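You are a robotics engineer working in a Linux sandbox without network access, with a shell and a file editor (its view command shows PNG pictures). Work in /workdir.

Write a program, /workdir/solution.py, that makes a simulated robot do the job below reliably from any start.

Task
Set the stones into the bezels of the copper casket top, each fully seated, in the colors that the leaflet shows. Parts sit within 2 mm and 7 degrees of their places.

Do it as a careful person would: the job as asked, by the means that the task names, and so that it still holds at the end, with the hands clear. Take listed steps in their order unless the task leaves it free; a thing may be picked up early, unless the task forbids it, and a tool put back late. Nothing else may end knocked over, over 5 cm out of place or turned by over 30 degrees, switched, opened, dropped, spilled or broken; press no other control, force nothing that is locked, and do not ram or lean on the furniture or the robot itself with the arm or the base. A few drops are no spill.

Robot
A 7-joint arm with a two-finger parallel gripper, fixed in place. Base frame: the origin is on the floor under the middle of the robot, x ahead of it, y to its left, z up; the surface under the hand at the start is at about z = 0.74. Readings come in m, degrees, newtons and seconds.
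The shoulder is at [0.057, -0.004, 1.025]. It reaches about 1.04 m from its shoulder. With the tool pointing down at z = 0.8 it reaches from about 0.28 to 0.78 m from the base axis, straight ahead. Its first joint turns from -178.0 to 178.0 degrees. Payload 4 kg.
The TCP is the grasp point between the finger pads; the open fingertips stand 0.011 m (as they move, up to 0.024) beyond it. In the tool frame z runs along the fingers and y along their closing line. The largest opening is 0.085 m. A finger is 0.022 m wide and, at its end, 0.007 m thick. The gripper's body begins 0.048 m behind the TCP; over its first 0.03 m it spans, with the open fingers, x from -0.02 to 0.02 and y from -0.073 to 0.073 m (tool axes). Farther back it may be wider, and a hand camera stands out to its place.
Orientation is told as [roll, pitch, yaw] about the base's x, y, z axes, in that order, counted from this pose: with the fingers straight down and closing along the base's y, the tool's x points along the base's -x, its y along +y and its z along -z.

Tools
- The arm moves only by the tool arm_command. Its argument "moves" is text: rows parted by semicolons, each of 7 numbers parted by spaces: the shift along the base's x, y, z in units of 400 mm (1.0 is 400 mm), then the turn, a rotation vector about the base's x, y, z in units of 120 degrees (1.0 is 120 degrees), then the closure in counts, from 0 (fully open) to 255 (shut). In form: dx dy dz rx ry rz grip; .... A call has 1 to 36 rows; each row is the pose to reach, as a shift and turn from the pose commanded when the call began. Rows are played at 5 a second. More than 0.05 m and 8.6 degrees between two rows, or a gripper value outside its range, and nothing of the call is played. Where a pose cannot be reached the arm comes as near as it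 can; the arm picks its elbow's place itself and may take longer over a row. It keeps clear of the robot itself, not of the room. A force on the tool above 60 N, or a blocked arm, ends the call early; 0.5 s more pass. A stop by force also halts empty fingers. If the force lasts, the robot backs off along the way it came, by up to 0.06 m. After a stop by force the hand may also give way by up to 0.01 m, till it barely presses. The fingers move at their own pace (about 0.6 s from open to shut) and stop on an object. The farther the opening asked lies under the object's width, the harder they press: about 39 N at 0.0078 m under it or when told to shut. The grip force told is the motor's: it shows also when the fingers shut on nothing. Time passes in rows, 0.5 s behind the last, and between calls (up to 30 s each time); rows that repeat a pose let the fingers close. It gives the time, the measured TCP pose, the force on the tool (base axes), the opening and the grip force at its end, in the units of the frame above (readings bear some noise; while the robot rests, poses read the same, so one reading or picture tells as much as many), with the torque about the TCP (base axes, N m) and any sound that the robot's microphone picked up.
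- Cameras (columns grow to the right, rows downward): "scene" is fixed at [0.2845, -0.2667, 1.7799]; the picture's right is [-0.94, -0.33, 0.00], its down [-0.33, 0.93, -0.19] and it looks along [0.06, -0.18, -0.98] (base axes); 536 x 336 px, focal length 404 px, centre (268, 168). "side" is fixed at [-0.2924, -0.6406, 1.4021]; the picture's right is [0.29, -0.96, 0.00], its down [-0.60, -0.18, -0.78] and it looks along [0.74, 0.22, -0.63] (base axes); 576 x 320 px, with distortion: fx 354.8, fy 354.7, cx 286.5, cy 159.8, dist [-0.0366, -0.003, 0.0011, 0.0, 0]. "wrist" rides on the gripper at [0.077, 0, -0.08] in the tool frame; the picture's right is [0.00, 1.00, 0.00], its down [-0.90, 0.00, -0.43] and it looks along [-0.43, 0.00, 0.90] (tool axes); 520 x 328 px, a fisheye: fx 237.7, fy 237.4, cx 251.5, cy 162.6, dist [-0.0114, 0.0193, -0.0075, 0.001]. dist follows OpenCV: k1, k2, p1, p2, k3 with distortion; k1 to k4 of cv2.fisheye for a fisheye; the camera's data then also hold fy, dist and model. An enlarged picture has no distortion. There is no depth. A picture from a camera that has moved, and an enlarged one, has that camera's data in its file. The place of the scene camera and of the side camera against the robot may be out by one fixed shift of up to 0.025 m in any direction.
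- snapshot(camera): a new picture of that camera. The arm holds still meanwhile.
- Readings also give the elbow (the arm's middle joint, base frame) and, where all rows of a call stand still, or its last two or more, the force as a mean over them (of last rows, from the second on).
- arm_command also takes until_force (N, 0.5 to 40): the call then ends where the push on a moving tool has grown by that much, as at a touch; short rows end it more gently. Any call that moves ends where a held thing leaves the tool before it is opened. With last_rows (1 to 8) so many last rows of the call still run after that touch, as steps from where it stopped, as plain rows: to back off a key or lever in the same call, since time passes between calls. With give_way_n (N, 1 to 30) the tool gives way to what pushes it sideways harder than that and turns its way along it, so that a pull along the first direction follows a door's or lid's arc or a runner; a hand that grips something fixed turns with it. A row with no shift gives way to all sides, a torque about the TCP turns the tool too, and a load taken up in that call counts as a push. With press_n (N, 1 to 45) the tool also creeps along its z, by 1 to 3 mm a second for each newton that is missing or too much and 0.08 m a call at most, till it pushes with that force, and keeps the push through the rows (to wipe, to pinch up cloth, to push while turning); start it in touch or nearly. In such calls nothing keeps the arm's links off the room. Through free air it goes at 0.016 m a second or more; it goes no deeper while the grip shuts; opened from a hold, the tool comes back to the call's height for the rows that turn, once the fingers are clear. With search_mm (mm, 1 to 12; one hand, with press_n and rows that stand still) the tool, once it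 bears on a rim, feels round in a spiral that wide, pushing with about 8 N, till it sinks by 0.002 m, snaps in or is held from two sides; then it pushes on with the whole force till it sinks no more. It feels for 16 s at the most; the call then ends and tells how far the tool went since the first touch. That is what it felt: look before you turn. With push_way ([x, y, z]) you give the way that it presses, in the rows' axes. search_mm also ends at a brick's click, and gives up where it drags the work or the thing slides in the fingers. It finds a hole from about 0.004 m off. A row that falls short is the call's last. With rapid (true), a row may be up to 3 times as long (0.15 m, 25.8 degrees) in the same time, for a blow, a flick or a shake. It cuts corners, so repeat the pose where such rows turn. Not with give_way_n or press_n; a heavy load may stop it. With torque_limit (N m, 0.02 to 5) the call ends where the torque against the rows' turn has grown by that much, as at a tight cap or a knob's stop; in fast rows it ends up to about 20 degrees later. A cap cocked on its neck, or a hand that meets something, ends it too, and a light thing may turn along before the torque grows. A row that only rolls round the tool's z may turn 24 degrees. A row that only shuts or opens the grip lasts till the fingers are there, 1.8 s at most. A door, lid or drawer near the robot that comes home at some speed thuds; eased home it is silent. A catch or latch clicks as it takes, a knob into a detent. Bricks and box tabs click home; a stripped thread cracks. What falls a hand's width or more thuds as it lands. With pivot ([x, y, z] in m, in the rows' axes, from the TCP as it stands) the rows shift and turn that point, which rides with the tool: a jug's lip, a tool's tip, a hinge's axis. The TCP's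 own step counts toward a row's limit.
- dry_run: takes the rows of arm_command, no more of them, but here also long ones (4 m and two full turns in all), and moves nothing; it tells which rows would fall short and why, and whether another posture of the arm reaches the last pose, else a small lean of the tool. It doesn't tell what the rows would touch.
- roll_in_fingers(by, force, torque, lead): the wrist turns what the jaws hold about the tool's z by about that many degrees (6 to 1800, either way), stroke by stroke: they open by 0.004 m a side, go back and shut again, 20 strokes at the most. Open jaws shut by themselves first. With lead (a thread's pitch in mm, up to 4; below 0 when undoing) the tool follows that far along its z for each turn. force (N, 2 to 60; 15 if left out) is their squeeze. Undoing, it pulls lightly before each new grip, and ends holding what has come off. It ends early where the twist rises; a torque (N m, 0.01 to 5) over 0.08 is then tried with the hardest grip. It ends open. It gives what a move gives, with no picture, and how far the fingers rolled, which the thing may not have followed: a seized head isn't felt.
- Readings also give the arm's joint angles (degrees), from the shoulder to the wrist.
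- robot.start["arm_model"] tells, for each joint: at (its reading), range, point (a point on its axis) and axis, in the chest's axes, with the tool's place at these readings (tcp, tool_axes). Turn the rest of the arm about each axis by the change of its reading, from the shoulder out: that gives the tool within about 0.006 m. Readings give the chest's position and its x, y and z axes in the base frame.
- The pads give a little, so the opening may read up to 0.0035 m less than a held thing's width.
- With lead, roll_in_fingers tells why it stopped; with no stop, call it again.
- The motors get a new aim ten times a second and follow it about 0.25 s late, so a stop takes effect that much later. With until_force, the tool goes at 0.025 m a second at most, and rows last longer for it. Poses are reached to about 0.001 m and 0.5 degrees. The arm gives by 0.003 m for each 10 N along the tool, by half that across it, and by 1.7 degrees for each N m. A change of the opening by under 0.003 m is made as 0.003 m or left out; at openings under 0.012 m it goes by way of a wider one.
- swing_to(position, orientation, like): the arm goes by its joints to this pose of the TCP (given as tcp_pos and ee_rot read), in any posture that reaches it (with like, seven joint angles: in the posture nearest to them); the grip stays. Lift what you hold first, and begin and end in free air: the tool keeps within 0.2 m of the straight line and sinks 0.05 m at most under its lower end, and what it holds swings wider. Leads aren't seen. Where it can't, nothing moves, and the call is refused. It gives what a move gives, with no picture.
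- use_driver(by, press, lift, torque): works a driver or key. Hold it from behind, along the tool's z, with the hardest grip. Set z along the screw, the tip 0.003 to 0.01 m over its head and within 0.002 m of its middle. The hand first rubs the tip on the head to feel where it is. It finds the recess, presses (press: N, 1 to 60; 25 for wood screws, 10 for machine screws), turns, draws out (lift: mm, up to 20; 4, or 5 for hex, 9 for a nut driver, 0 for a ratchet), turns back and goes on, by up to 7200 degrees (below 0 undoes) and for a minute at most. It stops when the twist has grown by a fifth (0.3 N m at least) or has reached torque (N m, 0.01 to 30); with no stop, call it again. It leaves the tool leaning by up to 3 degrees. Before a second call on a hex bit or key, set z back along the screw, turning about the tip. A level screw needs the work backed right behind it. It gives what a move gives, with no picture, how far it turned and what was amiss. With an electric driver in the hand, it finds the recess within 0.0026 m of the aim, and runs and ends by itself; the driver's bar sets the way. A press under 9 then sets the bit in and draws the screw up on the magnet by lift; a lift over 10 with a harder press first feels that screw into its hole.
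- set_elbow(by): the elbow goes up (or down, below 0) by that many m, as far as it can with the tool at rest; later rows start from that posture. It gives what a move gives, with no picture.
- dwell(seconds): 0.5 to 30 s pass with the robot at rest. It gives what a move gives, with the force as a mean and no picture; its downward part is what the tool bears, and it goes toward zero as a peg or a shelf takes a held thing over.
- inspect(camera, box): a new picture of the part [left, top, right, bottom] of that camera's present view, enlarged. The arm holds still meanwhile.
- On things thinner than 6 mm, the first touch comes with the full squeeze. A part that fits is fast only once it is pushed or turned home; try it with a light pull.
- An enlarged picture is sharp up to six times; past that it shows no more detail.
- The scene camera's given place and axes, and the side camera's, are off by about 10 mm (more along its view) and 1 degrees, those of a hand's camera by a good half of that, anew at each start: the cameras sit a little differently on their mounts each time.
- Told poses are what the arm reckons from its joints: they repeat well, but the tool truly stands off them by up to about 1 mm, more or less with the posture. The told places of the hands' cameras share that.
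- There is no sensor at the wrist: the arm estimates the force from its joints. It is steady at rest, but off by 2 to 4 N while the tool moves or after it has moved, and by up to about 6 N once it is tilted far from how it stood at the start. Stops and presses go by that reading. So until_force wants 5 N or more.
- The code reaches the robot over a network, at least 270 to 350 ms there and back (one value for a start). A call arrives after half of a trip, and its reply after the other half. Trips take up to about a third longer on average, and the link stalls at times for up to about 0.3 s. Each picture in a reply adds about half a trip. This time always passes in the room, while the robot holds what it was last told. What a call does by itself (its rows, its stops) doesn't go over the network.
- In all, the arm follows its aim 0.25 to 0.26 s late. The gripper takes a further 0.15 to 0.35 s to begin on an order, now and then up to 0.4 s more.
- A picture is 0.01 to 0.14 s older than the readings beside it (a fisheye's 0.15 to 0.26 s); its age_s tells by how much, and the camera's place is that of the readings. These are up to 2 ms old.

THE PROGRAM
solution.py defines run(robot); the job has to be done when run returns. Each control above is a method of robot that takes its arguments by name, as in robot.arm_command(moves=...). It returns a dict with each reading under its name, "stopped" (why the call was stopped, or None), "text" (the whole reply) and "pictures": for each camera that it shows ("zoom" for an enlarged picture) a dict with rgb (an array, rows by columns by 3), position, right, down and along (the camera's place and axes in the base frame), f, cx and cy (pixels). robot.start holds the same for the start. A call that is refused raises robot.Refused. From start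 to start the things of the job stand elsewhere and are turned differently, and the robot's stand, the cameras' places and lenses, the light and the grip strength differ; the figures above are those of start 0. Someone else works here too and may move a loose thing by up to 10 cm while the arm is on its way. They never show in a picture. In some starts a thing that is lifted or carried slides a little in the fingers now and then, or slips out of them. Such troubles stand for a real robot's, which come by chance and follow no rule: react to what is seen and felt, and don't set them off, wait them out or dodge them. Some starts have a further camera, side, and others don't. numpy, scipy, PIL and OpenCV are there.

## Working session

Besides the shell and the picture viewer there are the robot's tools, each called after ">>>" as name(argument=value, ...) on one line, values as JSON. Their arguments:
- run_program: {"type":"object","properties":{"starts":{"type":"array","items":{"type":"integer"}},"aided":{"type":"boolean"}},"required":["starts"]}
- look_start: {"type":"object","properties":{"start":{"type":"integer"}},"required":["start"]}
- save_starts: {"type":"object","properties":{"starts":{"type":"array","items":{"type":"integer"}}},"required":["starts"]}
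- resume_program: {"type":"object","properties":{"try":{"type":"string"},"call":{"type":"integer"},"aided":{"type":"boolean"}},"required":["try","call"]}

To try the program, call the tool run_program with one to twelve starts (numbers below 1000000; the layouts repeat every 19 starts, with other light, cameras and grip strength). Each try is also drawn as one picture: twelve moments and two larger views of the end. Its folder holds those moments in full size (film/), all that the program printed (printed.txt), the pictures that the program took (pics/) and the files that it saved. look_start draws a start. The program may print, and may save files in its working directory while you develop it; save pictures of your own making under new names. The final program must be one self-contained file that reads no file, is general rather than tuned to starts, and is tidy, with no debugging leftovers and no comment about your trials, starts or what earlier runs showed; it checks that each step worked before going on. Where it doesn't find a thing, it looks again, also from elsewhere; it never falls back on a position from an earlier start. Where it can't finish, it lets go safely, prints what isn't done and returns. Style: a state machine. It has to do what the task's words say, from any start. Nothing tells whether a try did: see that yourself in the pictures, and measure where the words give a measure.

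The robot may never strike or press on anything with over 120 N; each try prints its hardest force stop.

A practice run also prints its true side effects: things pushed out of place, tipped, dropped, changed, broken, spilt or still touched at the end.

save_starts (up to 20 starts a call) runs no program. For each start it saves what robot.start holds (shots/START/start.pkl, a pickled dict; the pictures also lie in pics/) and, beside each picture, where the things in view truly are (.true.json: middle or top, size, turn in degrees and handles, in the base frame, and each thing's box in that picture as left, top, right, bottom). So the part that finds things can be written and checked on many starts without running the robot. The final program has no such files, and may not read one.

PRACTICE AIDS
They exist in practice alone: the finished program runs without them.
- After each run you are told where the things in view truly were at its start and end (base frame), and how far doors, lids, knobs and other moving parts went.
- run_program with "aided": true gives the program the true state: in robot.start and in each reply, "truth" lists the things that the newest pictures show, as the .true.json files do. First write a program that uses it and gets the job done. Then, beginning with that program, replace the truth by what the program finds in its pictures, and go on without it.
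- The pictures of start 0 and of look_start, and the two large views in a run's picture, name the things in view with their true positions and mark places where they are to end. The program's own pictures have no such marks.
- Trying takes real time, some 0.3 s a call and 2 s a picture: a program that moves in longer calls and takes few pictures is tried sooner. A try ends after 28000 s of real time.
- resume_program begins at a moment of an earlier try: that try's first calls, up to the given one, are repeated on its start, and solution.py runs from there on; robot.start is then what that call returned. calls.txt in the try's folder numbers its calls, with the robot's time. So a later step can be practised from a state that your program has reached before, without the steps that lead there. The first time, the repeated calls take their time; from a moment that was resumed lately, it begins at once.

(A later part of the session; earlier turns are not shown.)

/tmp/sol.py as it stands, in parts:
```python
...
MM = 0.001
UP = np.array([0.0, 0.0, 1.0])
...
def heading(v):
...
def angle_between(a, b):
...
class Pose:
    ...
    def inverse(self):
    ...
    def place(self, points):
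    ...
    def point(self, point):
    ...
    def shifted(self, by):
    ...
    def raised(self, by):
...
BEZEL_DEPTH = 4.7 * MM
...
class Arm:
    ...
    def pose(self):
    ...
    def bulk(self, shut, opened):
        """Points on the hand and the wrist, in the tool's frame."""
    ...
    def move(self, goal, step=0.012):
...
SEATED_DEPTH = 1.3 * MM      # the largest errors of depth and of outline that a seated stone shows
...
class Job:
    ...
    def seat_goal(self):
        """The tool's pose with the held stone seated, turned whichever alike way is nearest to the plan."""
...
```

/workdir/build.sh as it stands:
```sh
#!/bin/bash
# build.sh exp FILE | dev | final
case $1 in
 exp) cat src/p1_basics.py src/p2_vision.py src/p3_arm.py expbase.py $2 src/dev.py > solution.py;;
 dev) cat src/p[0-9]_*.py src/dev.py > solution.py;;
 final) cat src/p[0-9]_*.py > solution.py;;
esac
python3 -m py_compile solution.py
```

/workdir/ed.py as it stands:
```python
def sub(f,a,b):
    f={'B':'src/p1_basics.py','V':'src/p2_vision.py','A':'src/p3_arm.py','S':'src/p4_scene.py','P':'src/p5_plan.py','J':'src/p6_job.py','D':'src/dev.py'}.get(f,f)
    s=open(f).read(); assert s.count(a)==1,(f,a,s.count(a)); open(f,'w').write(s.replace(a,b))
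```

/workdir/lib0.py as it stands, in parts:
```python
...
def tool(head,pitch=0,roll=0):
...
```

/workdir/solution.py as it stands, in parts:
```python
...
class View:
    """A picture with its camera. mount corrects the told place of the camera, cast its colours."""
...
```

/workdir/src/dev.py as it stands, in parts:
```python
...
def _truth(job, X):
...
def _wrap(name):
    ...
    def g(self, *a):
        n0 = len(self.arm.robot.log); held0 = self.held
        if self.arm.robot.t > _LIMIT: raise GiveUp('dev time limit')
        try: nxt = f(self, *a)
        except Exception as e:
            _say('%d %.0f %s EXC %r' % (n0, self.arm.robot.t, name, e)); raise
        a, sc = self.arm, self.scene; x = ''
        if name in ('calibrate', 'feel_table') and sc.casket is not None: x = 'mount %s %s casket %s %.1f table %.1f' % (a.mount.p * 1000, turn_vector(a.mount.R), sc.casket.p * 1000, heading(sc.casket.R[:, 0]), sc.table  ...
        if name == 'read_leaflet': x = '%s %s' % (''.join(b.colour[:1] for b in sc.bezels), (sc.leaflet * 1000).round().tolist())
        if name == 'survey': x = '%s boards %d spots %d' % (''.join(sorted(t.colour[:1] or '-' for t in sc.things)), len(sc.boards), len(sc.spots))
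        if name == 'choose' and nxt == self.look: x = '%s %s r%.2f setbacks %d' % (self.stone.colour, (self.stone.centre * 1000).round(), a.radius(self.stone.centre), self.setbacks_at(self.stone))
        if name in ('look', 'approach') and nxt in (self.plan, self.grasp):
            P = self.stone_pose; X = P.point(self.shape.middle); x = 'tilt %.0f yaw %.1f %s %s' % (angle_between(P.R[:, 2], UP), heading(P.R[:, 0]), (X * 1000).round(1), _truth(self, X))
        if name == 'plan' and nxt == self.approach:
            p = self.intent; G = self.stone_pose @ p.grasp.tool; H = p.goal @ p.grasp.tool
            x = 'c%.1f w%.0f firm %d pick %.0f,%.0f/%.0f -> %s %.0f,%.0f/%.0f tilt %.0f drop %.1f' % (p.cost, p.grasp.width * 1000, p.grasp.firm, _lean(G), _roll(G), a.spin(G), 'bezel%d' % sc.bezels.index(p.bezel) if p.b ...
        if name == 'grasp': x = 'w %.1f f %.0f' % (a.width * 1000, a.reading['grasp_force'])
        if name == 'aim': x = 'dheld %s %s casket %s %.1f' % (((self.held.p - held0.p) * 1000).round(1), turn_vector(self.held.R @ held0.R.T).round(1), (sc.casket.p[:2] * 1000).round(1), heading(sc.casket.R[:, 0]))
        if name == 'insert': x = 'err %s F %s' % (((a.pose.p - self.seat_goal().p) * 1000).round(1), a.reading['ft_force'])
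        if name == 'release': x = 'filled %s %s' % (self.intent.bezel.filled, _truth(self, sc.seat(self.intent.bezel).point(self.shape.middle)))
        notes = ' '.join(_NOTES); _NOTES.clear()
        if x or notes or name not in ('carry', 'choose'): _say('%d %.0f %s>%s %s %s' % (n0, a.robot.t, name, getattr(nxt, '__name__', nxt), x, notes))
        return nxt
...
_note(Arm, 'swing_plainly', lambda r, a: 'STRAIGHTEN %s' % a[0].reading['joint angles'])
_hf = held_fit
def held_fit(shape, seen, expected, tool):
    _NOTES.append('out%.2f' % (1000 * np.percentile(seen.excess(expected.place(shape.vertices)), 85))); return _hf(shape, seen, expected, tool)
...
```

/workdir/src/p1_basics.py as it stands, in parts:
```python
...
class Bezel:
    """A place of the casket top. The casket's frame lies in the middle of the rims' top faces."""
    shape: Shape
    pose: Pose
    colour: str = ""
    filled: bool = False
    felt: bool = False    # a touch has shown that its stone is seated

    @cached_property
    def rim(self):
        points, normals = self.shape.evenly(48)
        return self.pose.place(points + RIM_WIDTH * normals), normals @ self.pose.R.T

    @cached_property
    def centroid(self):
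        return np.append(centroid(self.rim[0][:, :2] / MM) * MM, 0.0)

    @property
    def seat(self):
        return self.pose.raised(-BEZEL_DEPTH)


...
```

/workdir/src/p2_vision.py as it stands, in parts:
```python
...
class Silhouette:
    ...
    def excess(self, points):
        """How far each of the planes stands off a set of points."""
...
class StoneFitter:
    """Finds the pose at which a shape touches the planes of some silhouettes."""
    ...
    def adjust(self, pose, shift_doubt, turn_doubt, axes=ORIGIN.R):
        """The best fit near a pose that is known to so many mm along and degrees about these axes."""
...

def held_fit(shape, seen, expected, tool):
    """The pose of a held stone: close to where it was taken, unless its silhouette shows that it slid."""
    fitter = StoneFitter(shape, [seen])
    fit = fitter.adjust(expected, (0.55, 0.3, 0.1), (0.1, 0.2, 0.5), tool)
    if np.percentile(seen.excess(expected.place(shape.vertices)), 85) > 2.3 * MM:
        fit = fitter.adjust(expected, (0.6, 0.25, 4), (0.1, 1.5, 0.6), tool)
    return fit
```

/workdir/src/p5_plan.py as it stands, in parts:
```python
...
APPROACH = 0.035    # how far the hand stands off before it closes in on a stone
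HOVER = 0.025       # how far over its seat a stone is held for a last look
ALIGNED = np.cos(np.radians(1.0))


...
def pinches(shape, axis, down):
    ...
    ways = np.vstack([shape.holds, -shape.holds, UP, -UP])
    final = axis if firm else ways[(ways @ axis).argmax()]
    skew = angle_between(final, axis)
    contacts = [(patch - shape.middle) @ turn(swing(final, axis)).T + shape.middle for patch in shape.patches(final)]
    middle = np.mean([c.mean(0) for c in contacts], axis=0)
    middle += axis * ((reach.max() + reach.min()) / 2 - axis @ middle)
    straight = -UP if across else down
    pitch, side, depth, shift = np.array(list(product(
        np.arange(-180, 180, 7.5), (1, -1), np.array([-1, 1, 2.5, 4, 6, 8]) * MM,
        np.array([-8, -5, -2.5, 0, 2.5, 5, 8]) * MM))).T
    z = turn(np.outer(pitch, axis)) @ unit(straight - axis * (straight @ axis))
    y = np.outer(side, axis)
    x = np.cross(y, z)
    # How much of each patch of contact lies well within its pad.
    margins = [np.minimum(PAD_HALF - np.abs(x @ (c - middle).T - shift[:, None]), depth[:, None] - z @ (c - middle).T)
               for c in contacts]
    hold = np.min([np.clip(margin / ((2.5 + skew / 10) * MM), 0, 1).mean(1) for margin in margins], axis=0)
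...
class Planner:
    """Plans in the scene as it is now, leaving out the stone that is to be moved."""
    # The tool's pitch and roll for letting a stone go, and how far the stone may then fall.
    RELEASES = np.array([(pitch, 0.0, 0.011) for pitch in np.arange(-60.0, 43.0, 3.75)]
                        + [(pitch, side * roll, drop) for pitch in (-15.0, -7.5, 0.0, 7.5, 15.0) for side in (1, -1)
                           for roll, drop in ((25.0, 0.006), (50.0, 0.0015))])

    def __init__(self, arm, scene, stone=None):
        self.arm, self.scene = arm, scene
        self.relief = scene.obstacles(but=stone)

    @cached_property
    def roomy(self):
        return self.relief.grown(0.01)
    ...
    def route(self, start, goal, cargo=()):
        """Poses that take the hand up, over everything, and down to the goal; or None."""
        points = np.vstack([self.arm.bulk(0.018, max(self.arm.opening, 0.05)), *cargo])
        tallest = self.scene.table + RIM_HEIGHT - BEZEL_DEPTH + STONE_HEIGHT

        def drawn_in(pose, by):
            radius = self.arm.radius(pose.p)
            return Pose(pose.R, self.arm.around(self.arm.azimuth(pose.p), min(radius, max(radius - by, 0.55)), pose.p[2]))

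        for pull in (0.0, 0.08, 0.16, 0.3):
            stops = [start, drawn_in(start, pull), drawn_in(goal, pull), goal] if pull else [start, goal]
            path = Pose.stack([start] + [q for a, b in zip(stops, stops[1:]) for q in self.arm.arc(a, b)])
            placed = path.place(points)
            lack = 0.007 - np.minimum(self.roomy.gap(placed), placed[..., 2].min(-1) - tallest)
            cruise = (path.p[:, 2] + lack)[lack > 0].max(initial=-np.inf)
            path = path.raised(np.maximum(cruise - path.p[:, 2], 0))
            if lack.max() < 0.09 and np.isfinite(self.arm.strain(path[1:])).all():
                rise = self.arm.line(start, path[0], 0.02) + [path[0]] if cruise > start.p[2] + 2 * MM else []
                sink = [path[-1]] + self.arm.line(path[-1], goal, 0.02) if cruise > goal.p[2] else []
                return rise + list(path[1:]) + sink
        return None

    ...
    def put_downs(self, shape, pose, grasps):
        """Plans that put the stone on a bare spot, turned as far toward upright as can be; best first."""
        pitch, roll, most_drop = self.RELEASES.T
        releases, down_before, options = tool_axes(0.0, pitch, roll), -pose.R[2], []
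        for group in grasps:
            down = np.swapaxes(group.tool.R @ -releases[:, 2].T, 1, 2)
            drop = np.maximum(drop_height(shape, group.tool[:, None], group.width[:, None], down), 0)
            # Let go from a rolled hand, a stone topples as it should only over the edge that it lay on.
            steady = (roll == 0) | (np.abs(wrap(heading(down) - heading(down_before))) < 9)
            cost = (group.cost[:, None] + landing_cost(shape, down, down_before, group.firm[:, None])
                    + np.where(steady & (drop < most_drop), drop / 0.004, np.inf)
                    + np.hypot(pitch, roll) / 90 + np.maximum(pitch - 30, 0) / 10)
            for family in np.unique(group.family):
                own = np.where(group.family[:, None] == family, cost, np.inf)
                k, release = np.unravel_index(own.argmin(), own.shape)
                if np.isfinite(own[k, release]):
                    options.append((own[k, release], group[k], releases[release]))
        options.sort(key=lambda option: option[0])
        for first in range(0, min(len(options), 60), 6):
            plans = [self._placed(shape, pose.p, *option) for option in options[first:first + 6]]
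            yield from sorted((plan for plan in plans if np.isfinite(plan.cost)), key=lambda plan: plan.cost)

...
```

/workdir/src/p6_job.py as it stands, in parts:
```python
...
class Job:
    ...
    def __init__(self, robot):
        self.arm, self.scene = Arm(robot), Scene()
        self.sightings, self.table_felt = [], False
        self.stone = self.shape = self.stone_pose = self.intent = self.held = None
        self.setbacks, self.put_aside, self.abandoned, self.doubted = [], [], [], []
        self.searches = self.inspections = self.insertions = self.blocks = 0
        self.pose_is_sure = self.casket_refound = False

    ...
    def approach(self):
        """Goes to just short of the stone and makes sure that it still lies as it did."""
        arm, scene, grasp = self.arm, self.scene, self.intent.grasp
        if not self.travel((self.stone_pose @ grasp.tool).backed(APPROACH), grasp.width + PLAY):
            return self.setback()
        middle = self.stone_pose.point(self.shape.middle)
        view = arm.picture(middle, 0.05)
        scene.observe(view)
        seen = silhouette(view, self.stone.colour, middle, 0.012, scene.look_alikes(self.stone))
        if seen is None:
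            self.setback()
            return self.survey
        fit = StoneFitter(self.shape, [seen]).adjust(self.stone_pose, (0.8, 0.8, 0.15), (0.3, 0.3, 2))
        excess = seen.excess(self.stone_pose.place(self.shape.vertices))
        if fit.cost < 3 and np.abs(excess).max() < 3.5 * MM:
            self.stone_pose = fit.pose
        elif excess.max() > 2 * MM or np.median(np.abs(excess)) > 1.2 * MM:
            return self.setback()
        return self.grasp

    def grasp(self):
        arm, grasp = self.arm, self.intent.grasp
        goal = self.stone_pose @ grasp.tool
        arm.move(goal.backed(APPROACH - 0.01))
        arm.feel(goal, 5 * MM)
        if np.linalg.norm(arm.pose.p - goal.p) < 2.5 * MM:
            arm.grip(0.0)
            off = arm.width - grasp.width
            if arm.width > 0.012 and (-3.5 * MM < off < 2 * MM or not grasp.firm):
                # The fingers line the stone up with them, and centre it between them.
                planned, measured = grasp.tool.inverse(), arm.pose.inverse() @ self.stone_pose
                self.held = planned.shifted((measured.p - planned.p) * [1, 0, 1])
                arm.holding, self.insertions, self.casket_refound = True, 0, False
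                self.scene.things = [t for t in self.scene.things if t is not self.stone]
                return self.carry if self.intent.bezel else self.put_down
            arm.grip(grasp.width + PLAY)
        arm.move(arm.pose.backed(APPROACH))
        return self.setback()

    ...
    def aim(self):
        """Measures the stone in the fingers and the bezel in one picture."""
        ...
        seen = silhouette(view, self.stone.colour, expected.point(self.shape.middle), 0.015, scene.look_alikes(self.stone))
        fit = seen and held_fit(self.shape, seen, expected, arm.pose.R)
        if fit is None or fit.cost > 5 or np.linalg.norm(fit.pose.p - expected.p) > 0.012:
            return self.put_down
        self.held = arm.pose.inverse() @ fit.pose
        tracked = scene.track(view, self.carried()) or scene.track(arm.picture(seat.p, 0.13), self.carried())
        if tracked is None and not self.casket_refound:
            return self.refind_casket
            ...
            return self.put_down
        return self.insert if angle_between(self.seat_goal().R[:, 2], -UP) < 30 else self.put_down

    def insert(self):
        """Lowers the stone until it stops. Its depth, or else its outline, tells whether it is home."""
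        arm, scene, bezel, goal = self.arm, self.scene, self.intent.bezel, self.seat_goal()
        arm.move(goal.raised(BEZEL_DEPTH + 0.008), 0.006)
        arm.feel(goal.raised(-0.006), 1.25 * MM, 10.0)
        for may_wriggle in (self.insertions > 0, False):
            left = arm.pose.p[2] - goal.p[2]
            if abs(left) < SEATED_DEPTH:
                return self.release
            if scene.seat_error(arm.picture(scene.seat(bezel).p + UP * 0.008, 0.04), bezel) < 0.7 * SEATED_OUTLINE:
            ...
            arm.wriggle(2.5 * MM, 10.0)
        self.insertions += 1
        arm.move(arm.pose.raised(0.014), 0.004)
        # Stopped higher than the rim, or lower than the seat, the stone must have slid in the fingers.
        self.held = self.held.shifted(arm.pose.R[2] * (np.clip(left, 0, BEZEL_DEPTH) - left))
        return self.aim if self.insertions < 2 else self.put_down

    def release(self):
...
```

```bash
cd /workdir && python3 - <<'E'
from ed import sub
sub('P','((25.0, 0.006), (50.0, 0.0015))','((25.0, 0.006), (50.0, 0.0009))')
sub('P','heading(down_before))) < 9)','heading(down_before))) < 4.5)')
sub('P','np.array([-1, 1, 2.5, 4, 6, 8]) * MM','np.array([-1, 0.6, 2.5, 4, 6, 8]) * MM')
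sub('P','''HOVER = 0.025       # how far over its seat a stone is held for a last look
''','''HOVER = 0.025       # how far over its seat a stone is held for a last look
SLIDE = 0.012       # how far a carried stone may come to hang out of the fingers
''')
sub('P','''points = np.vstack([self.arm.bulk(0.018, max(self.arm.opening, 0.05)), *cargo])''','''cargo = [solid + [0, 0, slide] for solid in cargo for slide in (0, SLIDE)]
        points = np.vstack([self.arm.bulk(0.018, max(self.arm.opening, 0.05)), *cargo])''')
s=open('src/p2_vision.py').read()
s=s[:s.index('\n\n\n\ndef held_fit')]+'''


def held_pose(shape, seen, expected, tool):
    """The pose of a held stone, close to where it was taken; None if its silhouette shows that it slid."""
    fitter = StoneFitter(shape, [seen])
    firm = fitter.adjust(expected, (0.55, 0.3, 0.1), (0.1, 0.2, 0.5), tool)
    free = fitter.adjust(expected, (3, 0.3, 4), (0.1, 10, 0.5), tool)
    sunk = (free.pose.point(shape.middle) - expected.point(shape.middle)) @ tool[:, 2]
    stands_out = np.percentile(seen.excess(expected.place(shape.vertices)), 85)
    slid = stands_out > 2.3 * MM or (sunk > 3 * MM and free.cost < 0.3 * firm.cost)
    return None if slid or firm.cost > 5 else firm.pose
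'''
open('src/p2_vision.py','w').write(s)
sub('J','''        fit = seen and held_fit(self.shape, seen, expected, arm.pose.R)
        if fit is None or fit.cost > 5 or np.linalg.norm(fit.pose.p - expected.p) > 0.012:
            return self.put_down
        self.held = arm.pose.inverse() @ fit.pose
''','''        pose = seen and held_pose(self.shape, seen, expected, arm.pose.R)
        if pose is None:
            return self.put_down
        self.held = arm.pose.inverse() @ pose
''')
sub('J','''        return self.insert if angle_between(self.seat_goal().R[:, 2], -UP) < 30 else self.put_down
''','''        return self.insert
''')
sub('J','''        """Lowers the stone until it stops. Its depth, or else its outline, tells whether it is home."""
''','''        """Lowers the stone until it stops. Its depth, or else its outline, tells whether it is home;
        if not, it is put down, to be taken afresh."""
''')
sub('J','''        for may_wriggle in (self.insertions > 0, False):
            left = arm.pose.p[2] - goal.p[2]
            if abs(left) < SEATED_DEPTH:
''','''        for may_wriggle in (bezel.misses > 1, False):
            if abs(arm.pose.p[2] - goal.p[2]) < SEATED_DEPTH:
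''')
sub('J','''        self.insertions += 1
        arm.move(arm.pose.raised(0.014), 0.004)
        # Stopped higher than the rim, or lower than the seat, the stone must have slid in the fingers.
        self.held = self.held.shifted(arm.pose.R[2] * (np.clip(left, 0, BEZEL_DEPTH) - left))
        return self.aim if self.insertions < 2 else self.put_down
''','''        bezel.misses += 1
        arm.move(arm.pose.raised(0.014), 0.004)
        return self.put_down
''')
sub('J','self.searches = self.inspections = self.insertions = self.blocks = 0','self.searches = self.inspections = self.blocks = 0')
sub('J','arm.holding, self.insertions, self.casket_refound = True, 0, False','arm.holding, self.casket_refound = True, False')
sub('J','elif excess.max() > 2 * MM or np.median(np.abs(excess)) > 1.2 * MM:','elif excess.max() > 3 * MM or np.median(np.abs(excess)) > 1.3 * MM:')
sub('B','''    felt: bool = False    # a touch has shown that its stone is seated
''','''    felt: bool = False    # a touch has shown that its stone is seated
    misses: int = 0       # how often a stone has failed to go in
''')
sub('D','''_hf = held_fit
def held_fit(shape, seen, expected, tool):''','''_hf = held_pose
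def held_pose(shape, seen, expected, tool):''')
sub('D','''        if name == 'aim': x = 'dheld''','''        if name == 'aim': x = _truth(self, (a.pose @ self.held).point(self.shape.middle))[5:] + ' dheld''')
E
cat t2.py | head -40; cat an.py
```

```text
exec(open('tl.py').read())
SH={'yellow':ROUND,'purple':TEARDROP,'green':LEAF,'red':SQUARE,'blue':SQUARE}
def scene_of(s):
    L=load(f'007_start{s}'); a=Arm(Fake(L[0][2])); a.mount=Pose(turn(MOUNT[s][1]),np.array(MOUNT[s][0])*MM); V=[]
    for r in L:
        if r[0]=='arm_command': a.reading=r[2]
        if r[0]=='inspect': v=View(r[2]['pictures']['zoom'],a.mount); v.hand=v.cover(a.solids(),2); V.append(v)
    sc=Scene(); sc.casket=match_casket(V[0],sc.bezels,0.7658)[0]
    for v in (V[0],V[5]):
        for pl,holes in copper_plates(v,8):
            c=read_panel(v,pl,sc.bezels)
            if c and sc.leaflet is None:
                sc.leaflet=leaflet_foot(v,v.hit(centroid(pl),0.8),sc.table,sc.casket.p)
                for b,x in zip(sc.bezels,c): b.colour=x
    sc.map_table(V[:5])
    for v in V[:5]: sc.observe(v)
    return a,sc,truths(L)
def rest(sh,g,ang,xy,z):
    R=yaw(ang)@turn(swing(g,-UP)); P=Pose(R,np.r_[xy,0.]); P=P.shifted(-R@sh.middle*[1,1,0]); return P.raised(z-P.place(sh.vertices)[:,2].min())
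SIDE={LEAF:level(82.),TEARDROP:level(108.),SQUARE:level(90.),ROUND:level(90.)}
def settle(sh,P,z):
    g=-P.R[2]; t=angle_between(g,-UP)
    if t<43: n=-UP
    elif t<115:
        c=level(np.array({LEAF:[82,98,-82,-98],TEARDROP:[108,-108],SQUARE:[0,90,180,270],ROUND:np.arange(0,360,10)}[sh],float)); n=c[np.argmax(c@g)]
    elif sh is SQUARE and t<155: c=np.array([[.719,0,.695],[-.719,0,.695],[0,.719,.695],[0,-.719,.695]]); n=c[np.argmax(c@g)]
    else: n=UP
    R=turn(swing(P.R@n,-UP))@P.R; Q=Pose(R,P.point(sh.middle)-R@sh.middle); return Q.raised(z-Q.place(sh.vertices)[:,2].min())
def solve(a,sc,th,sh,P,show=True):
    out=[]
    for step in range(5):
        t=time.time(); pl=Planner(a,sc,th); got=None
        for n,p in enumerate(pl.plans(sh,P,[b for b in sc.bezels if b.colour==th.colour and angle_between(P.R[:,2],UP)<8])):
            if pl.whole_way(sh,P,p) is not None: got=p; break
        if got is None: out.append('NONE'); break
        G=P@got.grasp.tool; H=got.goal@got.grasp.tool
        sg=lambda Q: '%.0f,%.0f'%(np.degrees(np.arctan2(-Q.R[2,0],-Q.R[2,2])),np.degrees(np.arcsin(Q.R[2,1])))
        out.append('[%d %.1fs c%.1f w%.0f pick %s/%.0f %s]'%(n,time.time()-t,got.cost,got.grasp.width*1000,sg(G),a.spin(G),'SET' if got.bezel else 'put %s/%.0f r%.2f tilt %.0f drop %.1f'%(sg(H),a.spin(H),a.radius(H.p),angle_between(got.goal.R[:,2],UP),(got.goal.place(sh.vertices)[:,2].min()-sc.table)*1000)))
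        if got.bezel: break
        P=settle(sh,got.goal,sc.table)
import sys,re,glob
for d in sys.argv[1:]:
  for f in sorted(glob.glob(f'/workdir/runs/{d}*/log.txt')):
    print('==',f.split('/')[-2]); L=open(f).read().split('\n'); se=[];adj=[];left=[];lead=[]
    for l in L:
        l=re.sub(r' +',' ',l); ok=False
        m=re.match(r'\d+ \d+ (\w+)>(\w+)',l)
        if m:
            k=m[1]+'>'+m[2]
            if k=='choose>look': ok='setbacks 0' in l; cur=l.split('look ')[1]
            elif k=='look>plan':
                t=re.search(r'plan tilt (\d+)',l); T=re.search(r'tilt (\d+)\]',l); fs=re.findall(r'fit\(([\d.]+),([\d.inf-]+)\)',l)
                ok=int(t[1])<3 and len(fs)<=4 and (not T or int(T[1])<3)
                l=re.sub(r'(fit\(\S+ ?)+','%d fits, best lead %s'%(len(fs),max(fs,key=lambda x:min(float(x[1]),1)-float(x[0])/2)),l)+' '+cur.split()[0]
            elif k=='plan>approach': ok='bezel' in l and float(re.search(r' c([\d.]+)',l)[1])<4
            elif k in('approach>grasp',): a=re.findall(r'adj([\d.]+)',l); ok=float(a[0])<2
            elif k in('grasp>carry','grasp>put_down','put_down>choose','find_casket>read_leaflet','feel_table>choose','calibrate>survey','choose>inspect'): ok=True
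            elif k=='read_leaflet>calibrate': ok='ypppppggggbbrr' in l
            elif k=='survey>feel_table': ok='--bbggggppppprry boards 2' in l and '---' not in l
            elif k=='aim>insert':
                a=re.findall(r'adj([\d.]+)',l); dh=[float(x) for x in re.search(r'dheld \[(.*?)\]',l)[1].split()]; adj.append(float(a[0])); ok=float(a[0])<2 and max(map(abs,dh))<2.5
            elif k=='insert>release': e=float(re.search(r'err \[(.*?)\]',l)[1].split()[2]); left.append(e); ok=abs(e)<1.1
            elif k=='release>choose': s=float(re.search(r'se([\d.inf-]+)',l.split('filled')[1].replace('False',''))[1]); se.append(s); ok='True' in l and s<0.8 and 'NOTRACK' not in l
            elif k=='inspect>None': s=[float(x) for x in re.findall(r' se([\d.inf-]+)',l)]; l='%s n %d max %s'%(l[:22],len(s),sorted(s)[-3:])
        if not ok and l.strip(): print(l[:200])
    print('se max %.2f adj max %.2f left %.1f..%.1f'%(max(se,default=0),max(adj,default=0),min(left,default=0),max(left,default=0)))
```

```bash
cd /workdir && python3 - <<'E'
from ed import sub
sub('J','''        if pose is None:
            return self.put_down
        self.held = arm.pose.inverse() @ pose
''','''        if pose is not None:
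            self.held = arm.pose.inverse() @ pose
        elif bezel.misses < 3:
            bezel.misses += 1
            return self.put_down
''')
sub('J','''        arm, scene, seat = self.arm, self.scene, self.scene.seat(self.intent.bezel)
        expected = arm.pose @ self.held
''','''        arm, scene, bezel = self.arm, self.scene, self.intent.bezel
        expected, seat = arm.pose @ self.held, scene.seat(bezel)
''')
E
./build.sh dev && python3 -m pyflakes solution.py 2>/dev/null | head
```

```text
(no output)
```

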